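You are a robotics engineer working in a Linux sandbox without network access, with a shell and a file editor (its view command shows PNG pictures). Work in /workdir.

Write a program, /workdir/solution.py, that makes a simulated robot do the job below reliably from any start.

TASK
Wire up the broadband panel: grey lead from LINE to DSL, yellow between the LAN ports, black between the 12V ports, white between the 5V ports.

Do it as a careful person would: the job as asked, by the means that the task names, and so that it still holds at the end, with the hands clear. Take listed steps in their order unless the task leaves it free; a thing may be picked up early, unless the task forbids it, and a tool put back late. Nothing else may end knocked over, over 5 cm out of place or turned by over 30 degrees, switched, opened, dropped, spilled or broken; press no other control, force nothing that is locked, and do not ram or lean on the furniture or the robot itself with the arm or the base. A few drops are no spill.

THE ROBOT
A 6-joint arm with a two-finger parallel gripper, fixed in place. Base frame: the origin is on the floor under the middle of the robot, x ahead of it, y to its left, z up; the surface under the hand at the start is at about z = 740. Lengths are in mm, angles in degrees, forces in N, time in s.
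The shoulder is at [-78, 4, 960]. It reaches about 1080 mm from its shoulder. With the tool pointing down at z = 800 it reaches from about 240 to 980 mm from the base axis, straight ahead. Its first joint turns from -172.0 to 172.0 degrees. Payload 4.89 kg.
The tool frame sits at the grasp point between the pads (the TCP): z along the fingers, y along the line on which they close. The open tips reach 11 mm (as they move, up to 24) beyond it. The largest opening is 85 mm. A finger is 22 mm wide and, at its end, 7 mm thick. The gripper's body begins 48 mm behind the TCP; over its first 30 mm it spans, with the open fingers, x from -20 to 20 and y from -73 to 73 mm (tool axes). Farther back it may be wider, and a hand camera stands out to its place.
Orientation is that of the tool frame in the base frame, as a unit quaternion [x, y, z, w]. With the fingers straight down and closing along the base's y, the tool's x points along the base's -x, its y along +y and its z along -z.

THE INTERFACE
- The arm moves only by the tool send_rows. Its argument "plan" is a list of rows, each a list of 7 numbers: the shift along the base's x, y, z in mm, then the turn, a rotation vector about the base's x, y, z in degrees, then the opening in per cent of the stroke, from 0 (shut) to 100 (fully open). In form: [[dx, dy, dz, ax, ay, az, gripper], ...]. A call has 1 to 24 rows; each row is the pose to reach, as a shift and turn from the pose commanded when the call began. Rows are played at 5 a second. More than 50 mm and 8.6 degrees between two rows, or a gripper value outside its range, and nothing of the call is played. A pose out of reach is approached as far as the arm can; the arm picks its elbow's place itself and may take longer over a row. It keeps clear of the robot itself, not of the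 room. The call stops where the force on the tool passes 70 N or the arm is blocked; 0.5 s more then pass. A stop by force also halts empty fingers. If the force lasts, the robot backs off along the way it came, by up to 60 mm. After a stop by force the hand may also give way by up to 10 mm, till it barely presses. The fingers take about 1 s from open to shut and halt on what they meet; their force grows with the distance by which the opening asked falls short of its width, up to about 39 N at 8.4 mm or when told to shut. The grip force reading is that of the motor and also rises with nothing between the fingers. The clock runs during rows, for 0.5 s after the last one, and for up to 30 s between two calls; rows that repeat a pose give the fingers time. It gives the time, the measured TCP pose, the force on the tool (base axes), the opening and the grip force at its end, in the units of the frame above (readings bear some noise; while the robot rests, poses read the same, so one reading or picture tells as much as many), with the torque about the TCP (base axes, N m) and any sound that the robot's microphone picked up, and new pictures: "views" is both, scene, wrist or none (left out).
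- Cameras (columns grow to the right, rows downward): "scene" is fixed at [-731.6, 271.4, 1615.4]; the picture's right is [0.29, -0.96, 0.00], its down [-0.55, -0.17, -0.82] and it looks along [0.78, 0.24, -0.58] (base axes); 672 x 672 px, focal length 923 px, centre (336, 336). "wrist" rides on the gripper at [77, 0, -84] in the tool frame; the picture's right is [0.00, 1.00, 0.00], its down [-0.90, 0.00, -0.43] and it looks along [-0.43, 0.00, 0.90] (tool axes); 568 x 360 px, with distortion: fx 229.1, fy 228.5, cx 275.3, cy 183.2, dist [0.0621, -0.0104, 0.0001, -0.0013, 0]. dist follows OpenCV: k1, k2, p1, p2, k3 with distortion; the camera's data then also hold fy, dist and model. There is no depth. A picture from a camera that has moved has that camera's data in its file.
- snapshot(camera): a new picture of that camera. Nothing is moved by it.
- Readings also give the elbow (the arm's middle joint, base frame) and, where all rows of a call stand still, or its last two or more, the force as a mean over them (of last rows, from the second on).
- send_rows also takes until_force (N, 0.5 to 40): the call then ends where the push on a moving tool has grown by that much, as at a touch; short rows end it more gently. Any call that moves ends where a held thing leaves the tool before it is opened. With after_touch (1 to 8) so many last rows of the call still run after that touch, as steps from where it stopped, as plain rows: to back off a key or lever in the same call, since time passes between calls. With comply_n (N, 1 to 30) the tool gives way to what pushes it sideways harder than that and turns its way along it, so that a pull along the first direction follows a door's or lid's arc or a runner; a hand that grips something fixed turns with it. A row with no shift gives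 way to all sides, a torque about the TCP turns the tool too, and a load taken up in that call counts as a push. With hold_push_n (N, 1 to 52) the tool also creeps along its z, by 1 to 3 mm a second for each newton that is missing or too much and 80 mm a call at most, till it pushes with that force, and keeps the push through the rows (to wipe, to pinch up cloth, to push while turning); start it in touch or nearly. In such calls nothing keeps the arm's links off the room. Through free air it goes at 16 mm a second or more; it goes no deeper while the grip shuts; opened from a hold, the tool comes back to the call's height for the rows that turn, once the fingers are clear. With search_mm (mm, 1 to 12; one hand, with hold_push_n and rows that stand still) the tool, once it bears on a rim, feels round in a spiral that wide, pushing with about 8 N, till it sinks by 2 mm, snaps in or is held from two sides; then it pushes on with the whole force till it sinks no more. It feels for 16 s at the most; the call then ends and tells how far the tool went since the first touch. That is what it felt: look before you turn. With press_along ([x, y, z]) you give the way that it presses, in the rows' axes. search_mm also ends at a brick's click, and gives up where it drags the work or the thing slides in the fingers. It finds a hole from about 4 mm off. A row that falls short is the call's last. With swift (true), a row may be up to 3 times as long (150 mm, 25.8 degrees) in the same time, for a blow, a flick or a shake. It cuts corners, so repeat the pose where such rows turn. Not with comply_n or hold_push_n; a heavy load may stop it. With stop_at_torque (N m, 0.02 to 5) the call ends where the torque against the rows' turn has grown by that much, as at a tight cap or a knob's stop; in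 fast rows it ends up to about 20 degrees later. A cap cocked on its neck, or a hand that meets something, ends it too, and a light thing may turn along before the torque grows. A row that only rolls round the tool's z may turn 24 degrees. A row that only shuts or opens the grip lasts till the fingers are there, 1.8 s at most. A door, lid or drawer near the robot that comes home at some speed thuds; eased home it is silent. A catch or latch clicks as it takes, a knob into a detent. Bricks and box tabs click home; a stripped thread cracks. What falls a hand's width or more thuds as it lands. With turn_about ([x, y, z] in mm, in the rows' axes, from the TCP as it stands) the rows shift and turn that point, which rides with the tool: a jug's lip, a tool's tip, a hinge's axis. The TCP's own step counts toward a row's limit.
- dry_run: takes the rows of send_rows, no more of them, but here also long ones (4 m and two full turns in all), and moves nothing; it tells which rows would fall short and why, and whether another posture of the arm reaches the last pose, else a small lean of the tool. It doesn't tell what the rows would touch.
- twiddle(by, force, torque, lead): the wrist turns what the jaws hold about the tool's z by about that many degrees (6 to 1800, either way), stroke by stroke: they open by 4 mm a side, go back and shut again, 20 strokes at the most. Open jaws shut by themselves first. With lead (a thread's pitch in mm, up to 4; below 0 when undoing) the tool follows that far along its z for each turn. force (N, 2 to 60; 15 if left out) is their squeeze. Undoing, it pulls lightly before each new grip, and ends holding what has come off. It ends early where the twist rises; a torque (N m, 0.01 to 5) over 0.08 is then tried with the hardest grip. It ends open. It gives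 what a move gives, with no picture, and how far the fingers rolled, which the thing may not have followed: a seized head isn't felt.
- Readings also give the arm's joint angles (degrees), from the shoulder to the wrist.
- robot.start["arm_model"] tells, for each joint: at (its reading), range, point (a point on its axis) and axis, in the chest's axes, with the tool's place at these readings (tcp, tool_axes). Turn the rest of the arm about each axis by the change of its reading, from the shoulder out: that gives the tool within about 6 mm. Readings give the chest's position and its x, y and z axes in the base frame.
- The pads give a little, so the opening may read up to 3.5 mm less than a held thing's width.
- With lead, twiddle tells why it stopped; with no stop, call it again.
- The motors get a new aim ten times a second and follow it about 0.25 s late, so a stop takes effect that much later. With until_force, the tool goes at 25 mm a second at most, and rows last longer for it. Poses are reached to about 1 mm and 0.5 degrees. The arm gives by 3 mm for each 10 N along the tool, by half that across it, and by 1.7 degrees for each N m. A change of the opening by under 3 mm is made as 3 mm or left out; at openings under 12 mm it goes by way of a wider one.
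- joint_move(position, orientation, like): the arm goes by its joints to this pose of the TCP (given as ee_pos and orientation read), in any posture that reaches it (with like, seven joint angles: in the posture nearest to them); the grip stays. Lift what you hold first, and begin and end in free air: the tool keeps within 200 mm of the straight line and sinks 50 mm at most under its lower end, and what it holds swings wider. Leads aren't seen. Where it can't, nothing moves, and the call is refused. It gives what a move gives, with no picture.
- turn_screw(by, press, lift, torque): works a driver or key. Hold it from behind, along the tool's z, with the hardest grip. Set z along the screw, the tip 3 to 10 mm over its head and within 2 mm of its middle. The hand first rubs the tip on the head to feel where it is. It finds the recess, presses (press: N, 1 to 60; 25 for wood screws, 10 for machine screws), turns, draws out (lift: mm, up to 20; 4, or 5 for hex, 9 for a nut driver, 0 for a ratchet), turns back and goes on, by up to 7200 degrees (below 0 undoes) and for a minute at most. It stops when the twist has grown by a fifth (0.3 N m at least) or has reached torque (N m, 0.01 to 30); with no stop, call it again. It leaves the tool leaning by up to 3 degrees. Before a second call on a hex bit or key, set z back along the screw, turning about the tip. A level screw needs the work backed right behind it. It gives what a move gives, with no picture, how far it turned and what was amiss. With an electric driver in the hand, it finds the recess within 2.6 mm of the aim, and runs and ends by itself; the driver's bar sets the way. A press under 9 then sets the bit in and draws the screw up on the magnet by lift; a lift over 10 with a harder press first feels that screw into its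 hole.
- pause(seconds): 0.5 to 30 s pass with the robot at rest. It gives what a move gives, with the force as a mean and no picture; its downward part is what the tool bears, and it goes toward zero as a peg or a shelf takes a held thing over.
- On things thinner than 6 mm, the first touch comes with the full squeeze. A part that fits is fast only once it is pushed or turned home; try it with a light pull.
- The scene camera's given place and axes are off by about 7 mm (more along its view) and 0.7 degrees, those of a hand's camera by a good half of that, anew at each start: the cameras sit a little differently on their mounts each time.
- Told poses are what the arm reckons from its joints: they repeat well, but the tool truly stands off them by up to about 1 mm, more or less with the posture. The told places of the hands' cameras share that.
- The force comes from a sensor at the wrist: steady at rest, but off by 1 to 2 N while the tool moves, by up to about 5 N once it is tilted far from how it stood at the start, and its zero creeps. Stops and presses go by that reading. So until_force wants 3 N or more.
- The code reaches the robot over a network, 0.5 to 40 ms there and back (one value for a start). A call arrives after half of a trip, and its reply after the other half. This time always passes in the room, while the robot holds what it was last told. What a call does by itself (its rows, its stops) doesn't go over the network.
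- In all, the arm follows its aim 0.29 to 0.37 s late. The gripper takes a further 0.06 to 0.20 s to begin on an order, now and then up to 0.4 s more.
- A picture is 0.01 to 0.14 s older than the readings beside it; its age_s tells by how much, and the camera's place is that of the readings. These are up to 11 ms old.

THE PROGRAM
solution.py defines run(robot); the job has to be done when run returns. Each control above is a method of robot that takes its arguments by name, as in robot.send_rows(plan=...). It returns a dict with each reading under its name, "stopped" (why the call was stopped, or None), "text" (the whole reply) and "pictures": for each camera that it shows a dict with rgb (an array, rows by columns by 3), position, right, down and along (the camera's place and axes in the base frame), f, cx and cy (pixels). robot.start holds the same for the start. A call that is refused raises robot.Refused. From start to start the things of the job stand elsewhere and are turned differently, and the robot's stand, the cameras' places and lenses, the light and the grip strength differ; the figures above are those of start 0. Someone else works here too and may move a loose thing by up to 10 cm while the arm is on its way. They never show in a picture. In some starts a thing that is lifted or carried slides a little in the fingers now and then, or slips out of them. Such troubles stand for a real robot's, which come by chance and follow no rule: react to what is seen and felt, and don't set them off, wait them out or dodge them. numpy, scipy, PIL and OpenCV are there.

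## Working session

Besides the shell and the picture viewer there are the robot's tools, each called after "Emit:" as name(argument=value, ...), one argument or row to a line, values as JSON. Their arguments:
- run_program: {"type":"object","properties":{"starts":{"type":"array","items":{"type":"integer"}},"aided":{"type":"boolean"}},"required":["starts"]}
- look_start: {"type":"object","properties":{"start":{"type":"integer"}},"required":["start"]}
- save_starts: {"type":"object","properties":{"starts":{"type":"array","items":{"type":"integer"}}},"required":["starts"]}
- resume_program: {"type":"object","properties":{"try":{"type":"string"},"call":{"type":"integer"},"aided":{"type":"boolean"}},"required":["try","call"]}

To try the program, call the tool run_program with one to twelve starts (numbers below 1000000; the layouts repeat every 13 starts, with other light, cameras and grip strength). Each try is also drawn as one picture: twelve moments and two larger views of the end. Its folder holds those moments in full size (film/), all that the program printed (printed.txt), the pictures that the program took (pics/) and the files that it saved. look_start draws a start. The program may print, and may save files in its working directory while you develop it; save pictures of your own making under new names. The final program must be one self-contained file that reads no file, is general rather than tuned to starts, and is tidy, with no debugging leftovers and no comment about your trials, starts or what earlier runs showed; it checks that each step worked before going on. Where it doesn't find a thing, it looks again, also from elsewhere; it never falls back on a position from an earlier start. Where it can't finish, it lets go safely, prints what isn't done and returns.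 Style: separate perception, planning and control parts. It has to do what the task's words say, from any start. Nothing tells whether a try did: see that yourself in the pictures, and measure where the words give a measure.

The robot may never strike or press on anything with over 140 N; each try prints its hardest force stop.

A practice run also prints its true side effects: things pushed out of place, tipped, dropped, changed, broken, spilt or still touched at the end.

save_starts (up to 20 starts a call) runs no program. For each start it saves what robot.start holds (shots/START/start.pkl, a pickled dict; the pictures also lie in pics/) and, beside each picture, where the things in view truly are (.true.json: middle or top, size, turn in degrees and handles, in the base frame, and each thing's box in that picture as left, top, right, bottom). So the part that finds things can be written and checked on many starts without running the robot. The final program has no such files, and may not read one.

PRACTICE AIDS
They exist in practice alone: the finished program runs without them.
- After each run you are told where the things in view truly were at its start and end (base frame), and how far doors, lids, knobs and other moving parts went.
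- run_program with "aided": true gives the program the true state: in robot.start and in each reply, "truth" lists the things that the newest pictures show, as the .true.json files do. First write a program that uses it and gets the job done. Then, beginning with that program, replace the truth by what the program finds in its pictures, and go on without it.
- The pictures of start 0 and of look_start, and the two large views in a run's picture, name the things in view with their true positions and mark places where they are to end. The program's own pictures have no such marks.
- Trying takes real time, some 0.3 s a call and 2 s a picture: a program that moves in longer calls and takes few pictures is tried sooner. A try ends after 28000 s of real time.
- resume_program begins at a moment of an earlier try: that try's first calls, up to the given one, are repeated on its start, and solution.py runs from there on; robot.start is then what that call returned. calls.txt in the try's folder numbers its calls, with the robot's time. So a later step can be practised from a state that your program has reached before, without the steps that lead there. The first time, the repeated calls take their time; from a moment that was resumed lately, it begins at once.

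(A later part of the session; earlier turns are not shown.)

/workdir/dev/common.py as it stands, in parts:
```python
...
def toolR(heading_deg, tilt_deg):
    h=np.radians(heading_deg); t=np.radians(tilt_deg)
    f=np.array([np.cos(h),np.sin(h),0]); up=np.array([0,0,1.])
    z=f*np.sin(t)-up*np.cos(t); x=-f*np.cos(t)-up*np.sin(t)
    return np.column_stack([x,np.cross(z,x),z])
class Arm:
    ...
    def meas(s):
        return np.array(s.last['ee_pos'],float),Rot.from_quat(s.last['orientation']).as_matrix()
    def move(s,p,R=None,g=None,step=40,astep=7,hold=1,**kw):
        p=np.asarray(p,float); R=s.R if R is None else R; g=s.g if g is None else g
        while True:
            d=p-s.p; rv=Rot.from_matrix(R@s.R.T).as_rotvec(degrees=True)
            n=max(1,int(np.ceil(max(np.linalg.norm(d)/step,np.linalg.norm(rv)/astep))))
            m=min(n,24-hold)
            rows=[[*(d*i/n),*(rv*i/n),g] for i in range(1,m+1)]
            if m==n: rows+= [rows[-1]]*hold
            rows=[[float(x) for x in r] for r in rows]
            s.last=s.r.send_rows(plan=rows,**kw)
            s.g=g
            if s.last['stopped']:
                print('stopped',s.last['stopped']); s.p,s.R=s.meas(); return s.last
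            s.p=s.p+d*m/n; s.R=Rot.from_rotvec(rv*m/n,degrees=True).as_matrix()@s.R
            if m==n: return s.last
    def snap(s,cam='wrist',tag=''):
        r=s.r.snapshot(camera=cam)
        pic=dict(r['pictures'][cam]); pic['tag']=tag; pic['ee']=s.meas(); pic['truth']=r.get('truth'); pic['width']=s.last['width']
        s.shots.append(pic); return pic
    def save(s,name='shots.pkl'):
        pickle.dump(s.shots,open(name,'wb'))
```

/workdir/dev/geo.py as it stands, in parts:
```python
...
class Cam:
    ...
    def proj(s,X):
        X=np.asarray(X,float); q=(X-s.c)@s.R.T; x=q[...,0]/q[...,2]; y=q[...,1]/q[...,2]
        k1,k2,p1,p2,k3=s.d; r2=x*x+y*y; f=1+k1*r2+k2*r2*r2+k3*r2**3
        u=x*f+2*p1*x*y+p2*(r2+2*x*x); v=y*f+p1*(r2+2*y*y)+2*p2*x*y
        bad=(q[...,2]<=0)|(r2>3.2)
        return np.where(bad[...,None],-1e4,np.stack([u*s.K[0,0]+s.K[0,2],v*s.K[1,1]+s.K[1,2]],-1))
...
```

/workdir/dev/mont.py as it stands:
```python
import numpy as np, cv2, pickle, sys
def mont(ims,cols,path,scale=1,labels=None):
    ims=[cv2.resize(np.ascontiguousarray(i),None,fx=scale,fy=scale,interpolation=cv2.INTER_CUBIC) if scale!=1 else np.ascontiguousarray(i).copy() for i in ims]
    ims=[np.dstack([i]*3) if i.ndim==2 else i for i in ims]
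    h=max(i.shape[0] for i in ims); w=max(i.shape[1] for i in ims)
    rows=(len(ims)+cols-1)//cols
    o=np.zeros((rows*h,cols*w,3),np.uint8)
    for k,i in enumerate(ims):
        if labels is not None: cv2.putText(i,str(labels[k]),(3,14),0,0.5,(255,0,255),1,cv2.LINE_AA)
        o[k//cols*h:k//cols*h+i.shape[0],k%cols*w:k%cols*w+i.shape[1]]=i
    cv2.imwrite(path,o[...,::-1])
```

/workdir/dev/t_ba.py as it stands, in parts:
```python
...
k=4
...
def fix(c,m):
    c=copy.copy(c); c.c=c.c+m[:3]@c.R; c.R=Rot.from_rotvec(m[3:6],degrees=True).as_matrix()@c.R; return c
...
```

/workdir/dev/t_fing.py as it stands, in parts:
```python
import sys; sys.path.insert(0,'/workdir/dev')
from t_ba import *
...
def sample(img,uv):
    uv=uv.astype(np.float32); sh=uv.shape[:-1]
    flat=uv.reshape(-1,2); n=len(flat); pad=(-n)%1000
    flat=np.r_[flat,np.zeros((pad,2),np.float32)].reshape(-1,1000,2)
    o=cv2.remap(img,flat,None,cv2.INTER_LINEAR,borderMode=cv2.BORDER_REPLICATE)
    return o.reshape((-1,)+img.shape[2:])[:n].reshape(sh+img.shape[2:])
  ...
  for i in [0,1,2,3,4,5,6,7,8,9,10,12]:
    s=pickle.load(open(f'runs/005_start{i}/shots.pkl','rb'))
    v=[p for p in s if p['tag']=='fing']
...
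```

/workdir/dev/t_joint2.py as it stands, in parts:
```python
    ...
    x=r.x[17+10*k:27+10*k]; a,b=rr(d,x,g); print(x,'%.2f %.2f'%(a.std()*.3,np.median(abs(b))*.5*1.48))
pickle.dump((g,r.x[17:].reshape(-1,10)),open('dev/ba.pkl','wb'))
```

View /tmp/a.png

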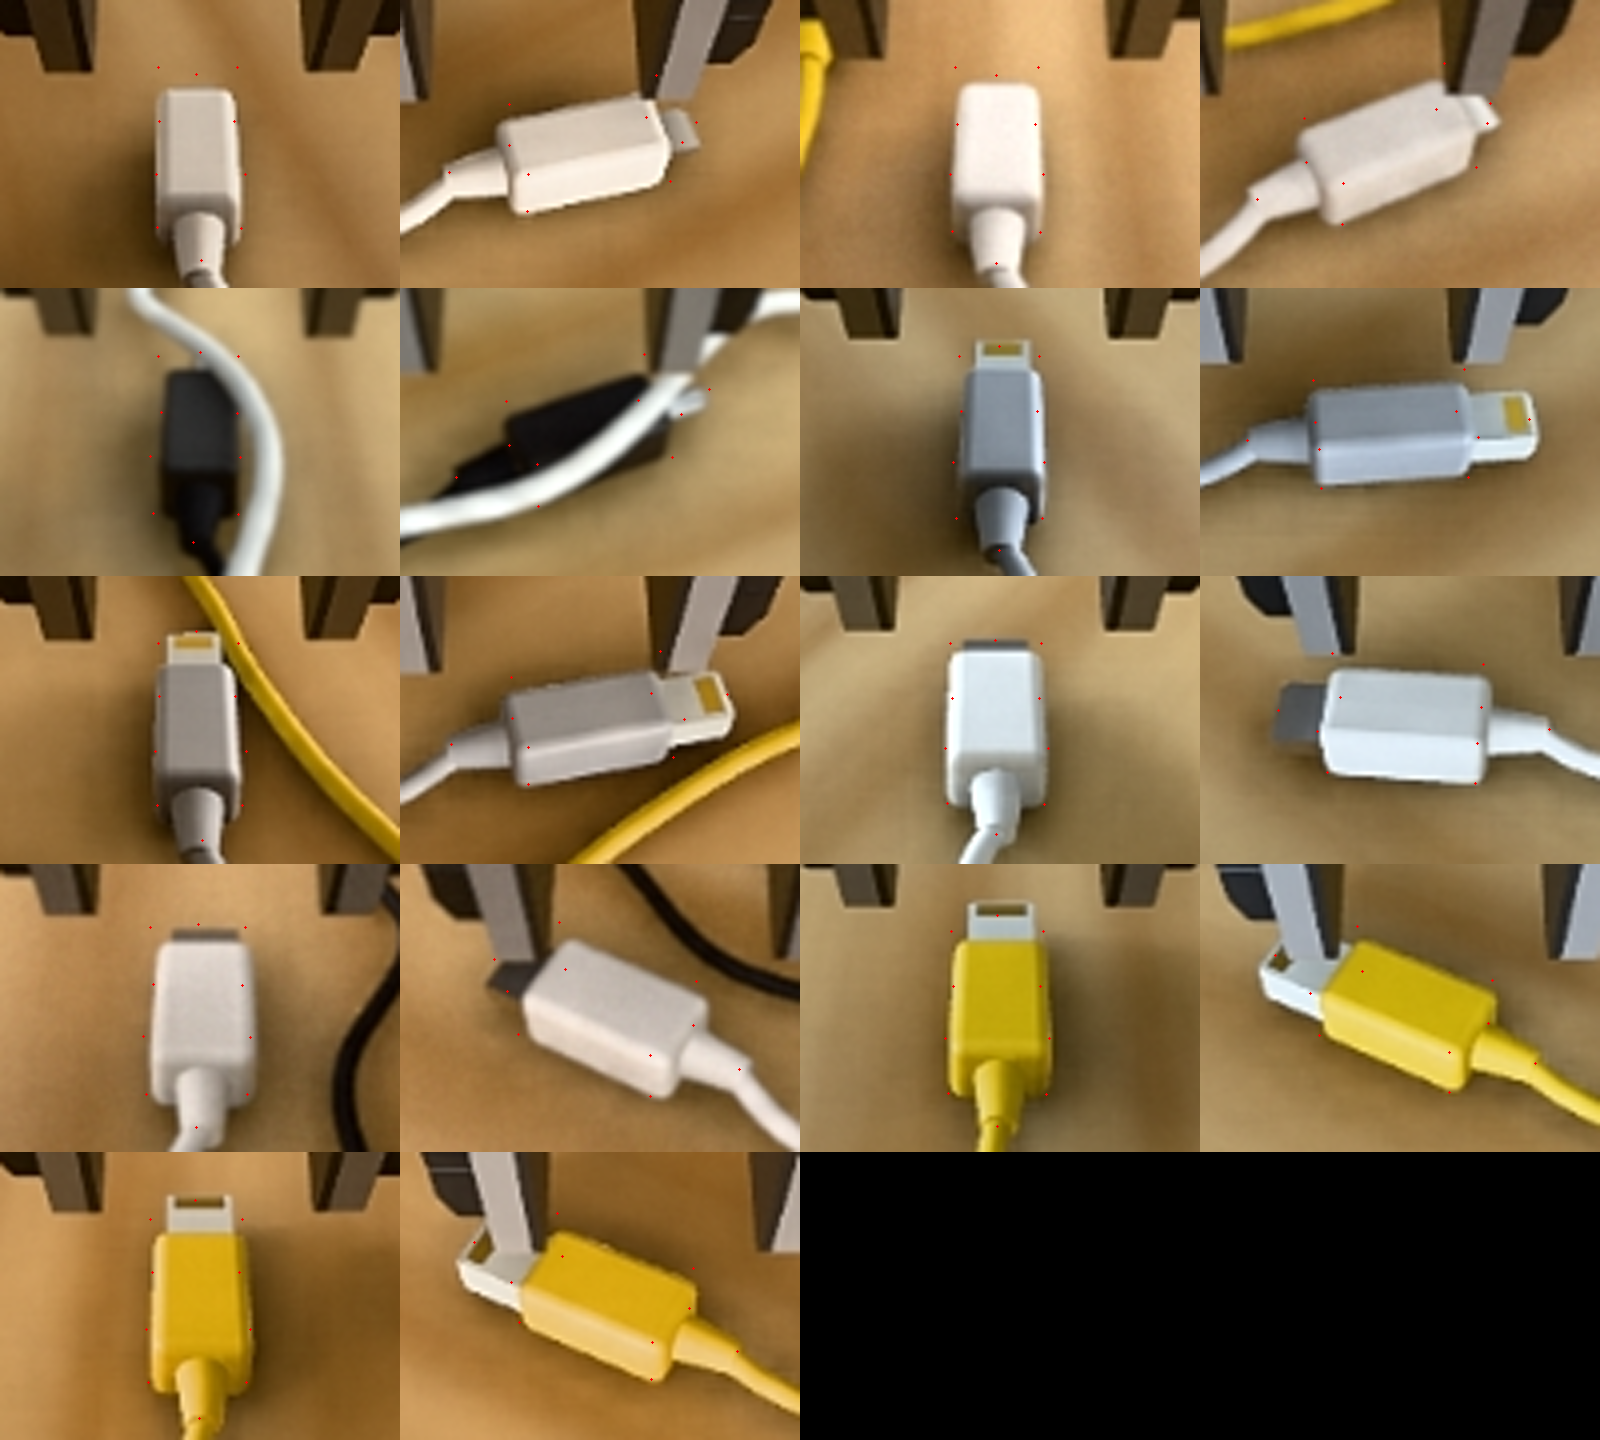

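```bash
cd /workdir; cat > /tmp/d.py <<'EOF'
import sys; sys.path.insert(0,'/workdir/dev')
from t_fing import *
g,XS=pickle.load(open('dev/ba.pkl','rb')); runs=[0,1,2,3,4,5,6,7,8,9,10,12]
A=np.full((700,700,3),255,np.uint8);B=A.copy(); col=dict(grey=(120,120,120),yellow=(220,200,0),black=(0,0,0),white=(0,160,255))
rng=np.random.default_rng(0); pts=[]
for i in runs:
    x=XS[runs.index(i)]
    s=pickle.load(open(f'runs/005_start{i}/shots.pkl','rb'))
    a=np.radians(x[3]); Rp=Rot.from_euler('z',a).as_matrix(); o=np.array([x[0],x[1],739])
    st={k:[] for k in col}; ws=[]
    for p in s:
        if p['tag'][:4] not in('over','pre ','side'): continue
        c=fix(Cam(p),x[4:]); f=cv2.GaussianBlur(p['rgb'].astype(np.float32),(0,0),.7)
        X=np.c_[rng.uniform(-380,30,3000),rng.uniform(-300,300,3000),np.zeros(3000)]@Rp.T+o; uv=c.proj(X)
        ok=(uv[:,0]>0)&(uv[:,0]<567)&(uv[:,1]>0)&(uv[:,1]<200)
        w=np.log(sample(f,uv[ok])+8); wm=np.median(w,0); ws.append(np.exp(wm)-8)
        F=lambda w:np.stack([(w-wm)[...,1]-(w-wm)[...,0],(w-wm)[...,2]-(w-wm)[...,1],(w-wm)[...,1]],-1)
        pts+=[((230,120,60),q) for q in F(w[:150])]
        for t in p['truth']:
            if 'plug' not in t['name']: continue
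            h=np.radians(t['yaw']+90); P=np.array([*t['centre'][:2],748])-2*np.array([np.cos(h),np.sin(h),0]); uv=c.proj(P)
            if 5<uv[0]<560 and 5<uv[1]<200:
                q=F(np.log(sample(f,uv[None])+8))[0]; k=t['name'].split()[0]; pts.append((col[k],q)); st[k].append(q)
    print(i,np.mean(ws,0).round(),*[f'{k[0]}{np.median(v,0)}' for k,v in st.items() if v])
for c,q in sorted(pts,key=lambda p:p[0]!=(230,120,60)):
    r=0 if c==(230,120,60) else 2
    cv2.circle(A,(int(400+q[1]*200),int(350-q[0]*600)),r,c,-1); cv2.circle(B,(int(400+q[1]*200),int(200-q[2]*200)),r,c,-1)
for im in (A,B):
    for t in (-1.5,-1,-.5,0,.5,1): cv2.putText(im,str(t),(int(400+t*200),690),0,.4,(0,0,0))
for t in (-.4,-.2,0,.2,.4): cv2.putText(A,str(t),(0,int(350-t*600)),0,.4,(0,0,0))
for t in (-2,-1.5,-1,-.5,0,.5): cv2.putText(B,str(t),(0,int(200-t*200)),0,.4,(0,0,0))
mont([A,B],2,'/tmp/a.png')
EOF
python3 /tmp/d.py
```

```text
0 [192. 145.  87.] g[0.22 0.41 0.07] y[ 0.04 -1.22  0.18] b[ 0.16  0.36 -0.87] w[0.21 0.43 0.39]
1 [176. 142.  96.] g[0.22 0.37 0.04] y[ 0.03 -1.02  0.17] b[ 0.19  0.51 -1.26] w[0.2  0.34 0.41]
2 [175. 129.  73.] g[0.23 0.47 0.06] y[ 0.04 -1.31  0.23] w[0.21 0.42 0.48]
3 [189. 146.  96.] g[0.21 0.37 0.01] b[ 0.14  0.41 -1.38] w[0.2  0.36 0.41]
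4 [172. 130.  80.] g[0.24 0.44 0.08] y[ 0.04 -1.54  0.25] w[0.22 0.4  0.51]
5 [196. 151.  91.] y[ 0.04 -0.86  0.18]
6 [199. 168. 112.] g[0.21 0.39 0.03] y[ 0.03 -0.92  0.19] b[ 0.16  0.41 -1.41] w[0.2  0.39 0.41]
7 [176. 129.  64.] g[0.23 0.51 0.08] y[ 0.05 -1.21  0.2 ] b[ 0.04  0.17 -1.6 ] w[0.21 0.43 0.38]
8 [158. 124.  78.] g[0.23 0.45 0.08] y[ 0.04 -1.39  0.24] b[ 0.17  0.52 -1.47] w[0.21 0.39 0.44]
9 [196. 146.  90.] g[ 0.23  0.45 -0.09] y[ 0.03 -1.45  0.16]
10 [165. 122.  66.] g[0.23 0.47 0.04] y[ 0.04 -1.77  0.24] b[ 0.13  0.44 -1.21] w[0.23 0.49 0.43]
12 [176. 149. 103.] g[0.22 0.4  0.02] y[ 0.03 -1.18  0.21] b[ 0.35  0.59 -1.8 ] w[0.22 0.38 0.37]
```

View /tmp/a.png

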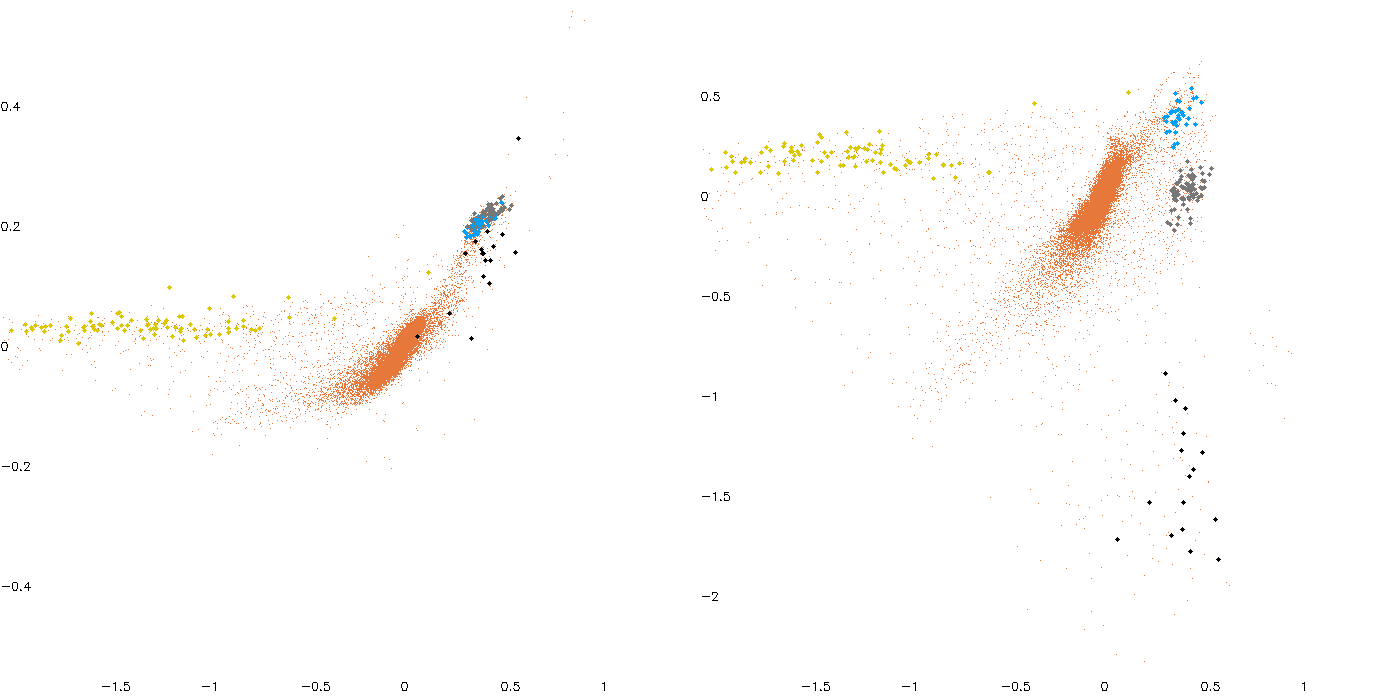

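```bash
cd /workdir
cat > dev/e4.py <<'EOF'
PY=dict(LINE=238,DSL=158,LAN=96,R12=34,P12=-37,P5=-93,T5=-166,TL=-238)
def run(robot):
    a=Arm(robot); o=np.array([659.5,328.8,740]); N=0
    W=lambda *x:o+np.array(x,float)
    def look(tag):
        a.move(a.p*[1,1,0]+[0,0,max(a.p[2],900)]); a.move(W(-260,0,260),toolR(0,0),100,hold=3); p=a.snap(tag=tag)
        T=[t for t in p['truth'] if 'plug' in t['name']]
        q=a.snap('scene',tag=tag); T+=[t for t in q['truth'] if 'plug' in t['name'] and t['centre'] not in [u['centre'] for u in T]]
        print(tag,' '.join('%s(%d,%d,%d|%d,%d)'%(t['name'][:2],*(np.array(t['centre'])-o),(t['yaw']+270)%360-180,t['tilt']-90) for t in T)); return T
    def choose(T,name,left):
        L=[t for t in T if t['name'].startswith(name) and t['centre'][2]<785]
        return max(L,key=lambda t:t['centre'][1]*(1 if left else -1))
    def grasp(t,th=20):
        h=(t['yaw']+270)%360-180; f=np.array([np.cos(np.radians(h)),np.sin(np.radians(h)),0]); ph=np.radians(t['tilt']-90)
        ax=f*np.cos(ph)+np.array([0,0,np.sin(ph)]); front=np.array(t['centre'])+[0,0,.4]+ax*(38-t['size'][2]/2)
        R=toolR(h,th+np.degrees(ph)); T=np.radians(th)
        tcp=front-f*(24*R[:,2]@f-11*R[:,0]@f+3); tcp[2]=740-24.4*R[2,2]-11*R[2,0]+1.
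        a.move([*tcp[:2],900],R,35); a.move(tcp+[0,0,20]); r=a.move(tcp,step=4,until_force=6); r=a.move(a.p,g=0,hold=2)
        p,Rm=a.meas(); Rp=np.c_[ax,np.cross([0,0,1],f),np.cross(ax,np.cross([0,0,1],f))]
        off=Rm.T@(front-p); off[1]=0
        print('grasp',t['name'],r['width'],np.round(off,1)); return off,Rm.T@Rp,h
    def at(hand,X,h):
        R=Rot.from_euler('z',h,degrees=True).as_matrix()@hand[1].T; return W(*X)-R@hand[0],R
    def insert(hand,port,Lt,name):
        y=PY[port]; a.move(a.p+[0,0,60],step=15); a.snap(tag='held')
        a.move(*at(hand,(-110,y,66),hand[2]*.6),step=20,astep=5)
        p,R=at(hand,(-Lt-5,y,62.3),0); a.move(p,R,step=15,astep=5); a.move(a.p+(p-a.meas()[0]),hold=2)
        q=a.snap(tag='before'); f0=np.array(a.last['force']); print(' before',port,np.round(a.meas()[0]-p,1),f0,[(t['centre'],t['yaw'],t['tilt']) for t in q['truth'] if t['name'].startswith(name) and 'plug' in t['name'] and t['centre'][2]>785])
        a.move(a.p+[4,0,0]); log=[]
        for i in range(20):
            r=a.move(a.p+[1.5,0,0],hold=1); F=np.array(r['force'])-f0; d=a.meas()[0]-p
            log.append('%.1f:%.0f%s'%(d[0]-5-Lt,-F[0],'*' if 'heard' in r['text'] else ''))
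            if -F[0]>32: break
        print(' push',' '.join(log),np.round(d,1),np.round(F,1),np.round(Rot.from_matrix(a.meas()[1]@R.T).as_rotvec(degrees=True),1))
        if d[0]-5-Lt<-2:
            a.move(a.p*[0,1,1]+[p[0]+3,0,0])
            r=robot.send_rows(plan=[[0,0,0,0,0,0,0]]*4,hold_push_n=30,search_mm=3,press_along=[1,0,0]); a.last=r; a.p,a.R=a.meas(); print(' search',r['stopped'],'heard' in r['text'],np.round(a.p-p-[5+Lt,0,0],1),np.round(Rot.from_matrix(a.R@R.T).as_rotvec(degrees=True),1))
        else: a.move(a.meas()[0]*[1,0,0]+a.p*[0,1,1]-[.5,0,0])
        a.move(a.p,g=35,hold=2); a.snap(tag='in'); a.move(a.p+[-15,0,50])
    def lay(hand,X,h):
        a.move(a.p+[0,0,50],step=15); s=np.sign(h)
        a.move(*at(hand,(X[0],X[1]-s*60,120),h),step=20,astep=5); a.snap('scene',tag='carry')
        a.move(*at(hand,(X[0],X[1],7.5),h),step=15); a.move(a.p,g=35,hold=2); a.move(a.p+[0,0,50])
    T=look('start')
    insert(grasp(choose(T,'grey',1)),'LINE',11,'grey'); T=look('g1')
    insert(grasp(choose(T,'grey',0)),'DSL',11,'grey'); T=look('g2')
    lay(grasp(choose(T,'white',1)),(-320,-30,0),90); T=look('wl')
    R=toolR(0,40); corner=24.4*R[:,2]+11*R[:,0]
    a.move(W(-60,-45,100),R,0); a.move(W(-15,-45,15)-corner); a.move(W(-15,-45,1)-corner,step=3,until_force=5); a.snap(tag='rake')
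    a.move(a.p+[-110,0,0],step=10); a.snap(tag='rake'); a.move(a.p+[0,0,60]); T=look('rake')
    lay(grasp(choose(T,'black',1)),(-260,60,0),90); T=look('bl')
    insert(grasp(choose(T,'yellow',1)),'LAN',13,'yellow'); T=look('y1')
    insert(grasp(choose(T,'yellow',0)),'TL',13,'yellow'); T=look('y2')
    insert(grasp(choose(T,'black',1)),'R12',10,'black'); T=look('b1')
    insert(grasp(choose(T,'black',0)),'P12',10,'black'); T=look('b2')
    insert(grasp(choose(T,'white',1)),'P5',9,'white'); T=look('w1')
    insert(grasp(choose(T,'white',0)),'T5',6,'white'); T=look('w2')
    a.save()
EOF
cat dev/common.py dev/e4.py | sed "s/print('stopped',s.last\['stopped'\])/print('stopped',s.last['stopped'][:50])/" > solution.py
```

```text
(no output)
```

Emit:
run_program(
  starts=[1],
  aided=true,
)

```text
start 1: the program ran to its end; ended at 433 s after 324 calls; force stops 0; side effects: none; picture: runs/006_start1/film.png
truly, at the start (base frame, mm): grey lead middle [445.0, 367.0, 743.0]; grey lead plug middle [430.0, 483.0, 746.0], turned 8.0 degrees; grey lead plug middle [465.0, 252.0, 750.0], turned -171.0 degrees; yellow lead middle [471.0, 232.0, 742.0]; yellow lead plug middle [503.0, 462.0, 746.0], turned -8.0 degrees; yellow lead plug middle [436.0, 2.0, 746.0], turned 172.0 degrees; black lead middle [624.0, 285.0, 743.0]; black lead plug middle [607.0, 400.0, 746.0], turned 10.0 degrees; black lead plug middle [646.0, 171.0, 746.0], turned -170.0 degrees; white lead middle [559.0, 171.0, 743.0]; white lead plug middle [568.0, 286.0, 746.0], turned -3.0 degrees; white lead plug middle [554.0, 57.0, 746.0], turned 177.0 degrees; numbered head middle [530.0, -110.0, 849.0], turned -90.0 degrees; tamper guard middle [530.0, -110.0, 848.0],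 turned -90.0 degrees; corroded capsule middle [520.0, -25.0, 756.0], turned -90.0 degrees
truly, at the end (base frame, mm): grey lead middle [581.0, 527.0, 797.0]; grey lead plug middle [646.0, 567.0, 802.0], turned -90.0 degrees; grey lead plug middle [645.0, 487.0, 803.0], turned -90.0 degrees; yellow lead middle [566.0, 258.0, 775.0]; yellow lead plug middle [647.0, 425.0, 802.0], turned -90.0 degrees; yellow lead plug middle [647.0, 91.0, 802.0], turned -90.0 degrees; black lead middle [580.0, 326.0, 796.0]; black lead plug middle [646.0, 363.0, 802.0], turned -90.0 degrees; black lead plug middle [646.0, 292.0, 802.0], turned -90.0 degrees; white lead middle [581.0, 198.0, 796.0]; white lead plug middle [645.0, 236.0, 802.0], turned -90.0 degrees; white lead plug middle [644.0, 163.0, 802.0], turned -90.0 degrees; corroded capsule middle [520.0, -25.0, 756.0], turned -90.0 degrees
6,6|-103,0) bl(-262,54,6|130,0) bl(-127,-132,7|-64,-3) wh(-323,-41,6|103,0) wh(-195,-219,11|-35,2)
grasp yellow lead plug 16.0 [-12.9   0.   27.6]
 before TL [-0.4 -0.6 -0.1] [-0.9  0.4 -0.8] [([647.0, 425.0, 802.0], -90.0, 90), ([628.0, 90.0, 802.0], -90.0, 90)]
 push -13.0:-0 -11.6:0 -9.7:1 -9.3:2 -8.2:4 -6.6:4 -5.4:5 -4.5:8 -3.2:10 -1.7:9 -1.5:13 0.9:9* 1.0:13 1.1:20 1.1:24 1.2:29 1.2:34 [19.2  0.1  0.3] [-33.6  -0.5   4.1] [ 0.1  1.1 -0.1]
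y2 gr(-13,238,62|0,0) gr(-14,158,63|0,-2) ye(-12,96,62|0,0) ye(-12,-237,62|0,0) bl(-259,53,6|133,0) bl(-97,-112,7|-47,-2) wh(-325,-38,6|119,0) wh(-176,-210,6|-38,0)
grasp black lead plug 13.6 [-12.5   0.   27.4]
 before R12 [ 0.2 -0.6  0. ] [-1.1  0.2 -1.1] [([631.0, 362.0, 802.0], -89.0, 90)]
 push -9.1:-1 -7.8:2 -6.5:2 -5.9:4 -5.3:6 -4.2:8 -3.1:9 -1.0:9 0.6:9* 0.8:12 0.8:18 0.9:22 0.9:26 1.0:30 1.0:32 [16.   0.4  0.4] [-32.5  -1.7   4.3] [-0.1  1.3 -0.1]
b1 gr(-13,238,62|0,0) gr(-14,158,63|0,-2) ye(-12,96,62|0,0) ye(-12,-237,62|0,0) bl(-13,34,62|0,0) bl(-90,-123,6|-78,0) wh(-325,-38,6|119,0) wh(-176,-210,6|-38,0)
grasp black lead plug 13.6 [-12.8   0.   27.9]
 before P12 [-0.  -0.2 -0.3] [-0.4 -0.2 -0.6] [([646.0, 363.0, 802.0], -90.0, 90), ([630.0, 291.0, 802.0], -91.0, 90)]
 push -9.9:0 -8.7:1 -7.5:3 -7.3:6 -5.6:6 -4.8:8 -3.9:8 -2.2:9 -0.6:9* 0.4:10 0.4:14 0.4:18 0.5:24 0.5:28 0.6:32 0.7:36 [15.7  0.2 -0. ] [-36.2  -2.3   5. ] [-0.   1.3  0.2]
b2 gr(-13,238,62|0,0) gr(-14,158,63|0,-2) ye(-12,96,62|0,0) ye(-12,-237,62|0,0) bl(-13,34,62|0,0) bl(-13,-36,62|0,0) wh(-325,-38,6|119,0) wh(-176,-210,6|-38,0)
grasp white lead plug 16.0 [-12.9   0.   27.3]
 before P5 [-0.   0.1 -0.2] [-0.4  0.3 -0.3] [([630.0, 236.0, 802.0], -89.0, 90)]
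 push -9.0:0 -7.7:1 -6.4:4 -6.0:6 -5.5:8 -5.2:10 -4.1:13 -3.0:15 -2.9:20 -0.0:15* 1.6:18 1.7:21 1.7:24 1.8:30 1.9:34 [15.9  0.7 -0. ] [-34.5  -0.8   4.7] [-0.1  1.1 -0.2]
w1 gr(-13,238,62|0,0) gr(-14,158,63|0,-2) ye(-12,96,62|0,0) ye(-12,-237,62|0,0) bl(-13,34,62|0,0) bl(-13,-36,62|0,0) wh(-14,-92,62|0,0) wh(-130,-243,8|-97,-6)
grasp white lead plug 13.6 [-14.2   0.   24.5]
 before T5 [-0.3  0.1  0.3] [ 0.  0. -1.] [([645.0, 236.0, 802.0], -90.0, 90), ([632.0, 163.0, 802.0], -90.0, 90)]
 push -5.8:1 -4.9:3 -4.0:7 -3.5:8 -2.5:11 -0.0:10* 1.2:9 1.3:12 1.4:17 1.4:21 1.4:28 1.5:32 1.5:36 [12.5  0.1  0.5] [-36.   -1.8   9.3] [-0.2  1.2 -0. ]
w2 gr(-13,238,62|0,0) gr(-14,158,63|0,-2) ye(-12,96,62|0,0) ye(-12,-237,62|0,0) bl(-13,34,62|0,0) bl(-13,-36,62|0,0) wh(-14,-92,62|0,0) wh(-15,-165,62|0,0)
```

```bash
cd /workdir; head -24 runs/006_start1/printed.txt | cut -c1-250; grep -m2 -o "heard.*" runs/006_start1/printed.txt; python3 -c "
import sys; sys.path.insert(0,'dev')
from mont import *
s=pickle.load(open('runs/006_start1/shots.pkl','rb'))
w=[p for p in s if p['rgb'].shape[0]==360 and p['tag'] in ('g1','g2','wl','rake','bl','y1','y2','b1','w1','w2')]
mont([p['rgb'][::-1,::-1] for p in w],3,'/tmp/a.png',labels=[p['tag'] for p in w])
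w=[p for p in s if p['rgb'].shape[0]!=360 and p['tag'] in ('carry','w2')]
mont([p['rgb'][200:672,0:600] for p in w],3,'/tmp/b.png',labels=[p['tag'] for p in w])
"
```

```text
start gr(-229,154,6|98,0) gr(-194,-76,10|-81,3) ye(-156,133,6|82,0) ye(-223,-326,6|-98,0) bl(-52,71,6|100,0) bl(-13,-157,6|-80,0) wh(-91,-42,6|87,0) wh(-105,-271,6|-93,0)
grasp grey lead plug 13.6 [-12.8   0.   27.7]
 before LINE [ 0.3  0.1 -0. ] [-1.2 -0.2 -1. ] [([630.0, 567.0, 802.0], -90.0, 90)]
 push -10.5:-0 -9.0:1 -8.5:3 -7.2:5 -5.8:5 -4.8:9 -4.5:10 -3.7:13 -3.7:14 -0.4:10* 0.4:14 0.8:16 0.8:20 0.8:25 0.9:29 0.9:33 [16.9  0.7  0.1] [-33.   -7.9   3.3] [-0.5  1.2  0.1]
g1 gr(-13,238,62|0,0) gr(-177,101,9|-126,-14) ye(-153,135,7|81,0) ye(-223,-326,6|-98,0) bl(-52,71,6|100,0) bl(-13,-157,6|-80,0) wh(-91,-42,6|87,0) wh(-105,-271,6|-93,0)
grasp grey lead plug 13.6 [-14.5   0.   23.7]
 before DSL [ 0.1 -0.  -0.2] [-1.1  0.2 -1. ] [([646.0, 567.0, 802.0], -90.0, 90), ([625.0, 487.0, 802.0], -91.0, 88)]
 push -10.6:-1 -9.3:-1 -7.4:-1 -6.1:-0 -5.1:-0 -4.2:2 -3.0:4 -2.3:5 -0.9:6 -0.1:9 0.1:10 1.1:12 1.3:16 3.8:13* 3.8:16 3.9:20 4.0:24 4.1:31 4.1:35 [20.1  0.6  1.1] [-35.   -5.    7.5] [-0.4  1.2 -0. ]
g2 gr(-13,238,62|0,0) gr(-14,158,63|0,-2) ye(-157,139,6|78,0) ye(-222,-321,6|-98,0) bl(-52,71,6|100,0) bl(-13,-157,6|-80,0) wh(-91,-42,6|87,0) wh(-105,-271,6|-93,0)
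grasp white lead plug 16.0 [-12.8   0.   27.5]
wl gr(-13,238,62|0,0) gr(-14,158,63|0,-2) ye(-157,139,6|78,0) ye(-222,-321,6|-98,0) bl(-52,71,6|100,0) bl(-13,-157,6|-80,0) wh(-321,-42,6|101,0) wh(-206,-232,10|-43,3)
rake gr(-13,238,62|0,0) gr(-14,158,63|0,-2) ye(-157,139,6|78,0) ye(-222,-321,6|-98,0) bl(-77,63,6|63,0) bl(-57,-143,6|-51,0) wh(-321,-42,6|101,0) wh(-206,-232,10|-43,3)
grasp black lead plug 13.6 [-12.7   0.   26.8]
bl gr(-13,238,62|0,0) gr(-14,158,63|0,-2) ye(-157,139,6|78,0) ye(-222,-321,6|-98,0) bl(-262,48,6|101,0) bl(-139,-134,7|-33,-1) wh(-321,-42,6|102,0) wh(-206,-232,10|-43,3)
grasp yellow lead plug 16.0 [-12.7   0.   27.6]
 before LAN [ 0.3 -0.3  0.3] [-1.4 -0.2 -0.7] [([629.0, 424.0, 803.0], -90.0, 90)]
 push -12.2:-0 -10.8:1 -9.8:3 -8.8:4 -7.2:4 -6.3:5 -5.3:7 -4.9:9 -3.2:9 -2.9:12 -1.0:10* 0.0:14 0.6:15 0.6:21 0.6:25 0.7:30 0.7:32 0.7:35 [18.7  0.1  0.3] [-35.4  -2.5   4.6] [-0.4  1.2  0.1]
y1 gr(-13,238,62|0,0) gr(-14,158,63|0,-2) ye(-12,96,62|0,0) ye(-212,-286,6|-103,0) bl(-262,54,6|130,0) bl(-127,-132,7|-64,-3) wh(-323,-41,6|103,0) wh(-195,-219,11|-35,2)
grasp yellow lead plug 16.0 [-12.9   0.   27.6]
 before TL [-0.4 -0.6 -0.1] [-0.9  0.4 -0.8] [([647.0, 425.0, 802.0], -90.0, 90), ([628.0, 90.0, 802.0], -90.0, 90)]
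 push -13.0:-0 -11.6:0 -9.7:1 -9.3:2 -8.2:4 -6.6:4 -5.4:5 -4.5:8 -3.2:10 -1.7:9 -1.5:13 0.9:9* 1.0:13 1.1:20 1.1:24 1.2:29 1.2:34 [19.2  0.1  0.3] [-33.6  -0.5   4.1] [ 0.1  1.1 -0.1]
y2 gr(-13,238,62|0,0) gr(-14,158,63|0,-2) ye(-12,96,62|0,0) ye(-12,-237,62|0,0) bl(-259,53,6|133,0) bl(-97,-112,7|-47,-2) wh(-325,-38,6|119,0) wh(-176,-210,6|-38,0)
grasp black lead plug 13.6 [-12.5   0.   27.4]
 before R12 [ 0.2 -0.6  0. ] [-1.1  0.2 -1.1] [([631.0, 362.0, 802.0], -89.0, 90)]
```

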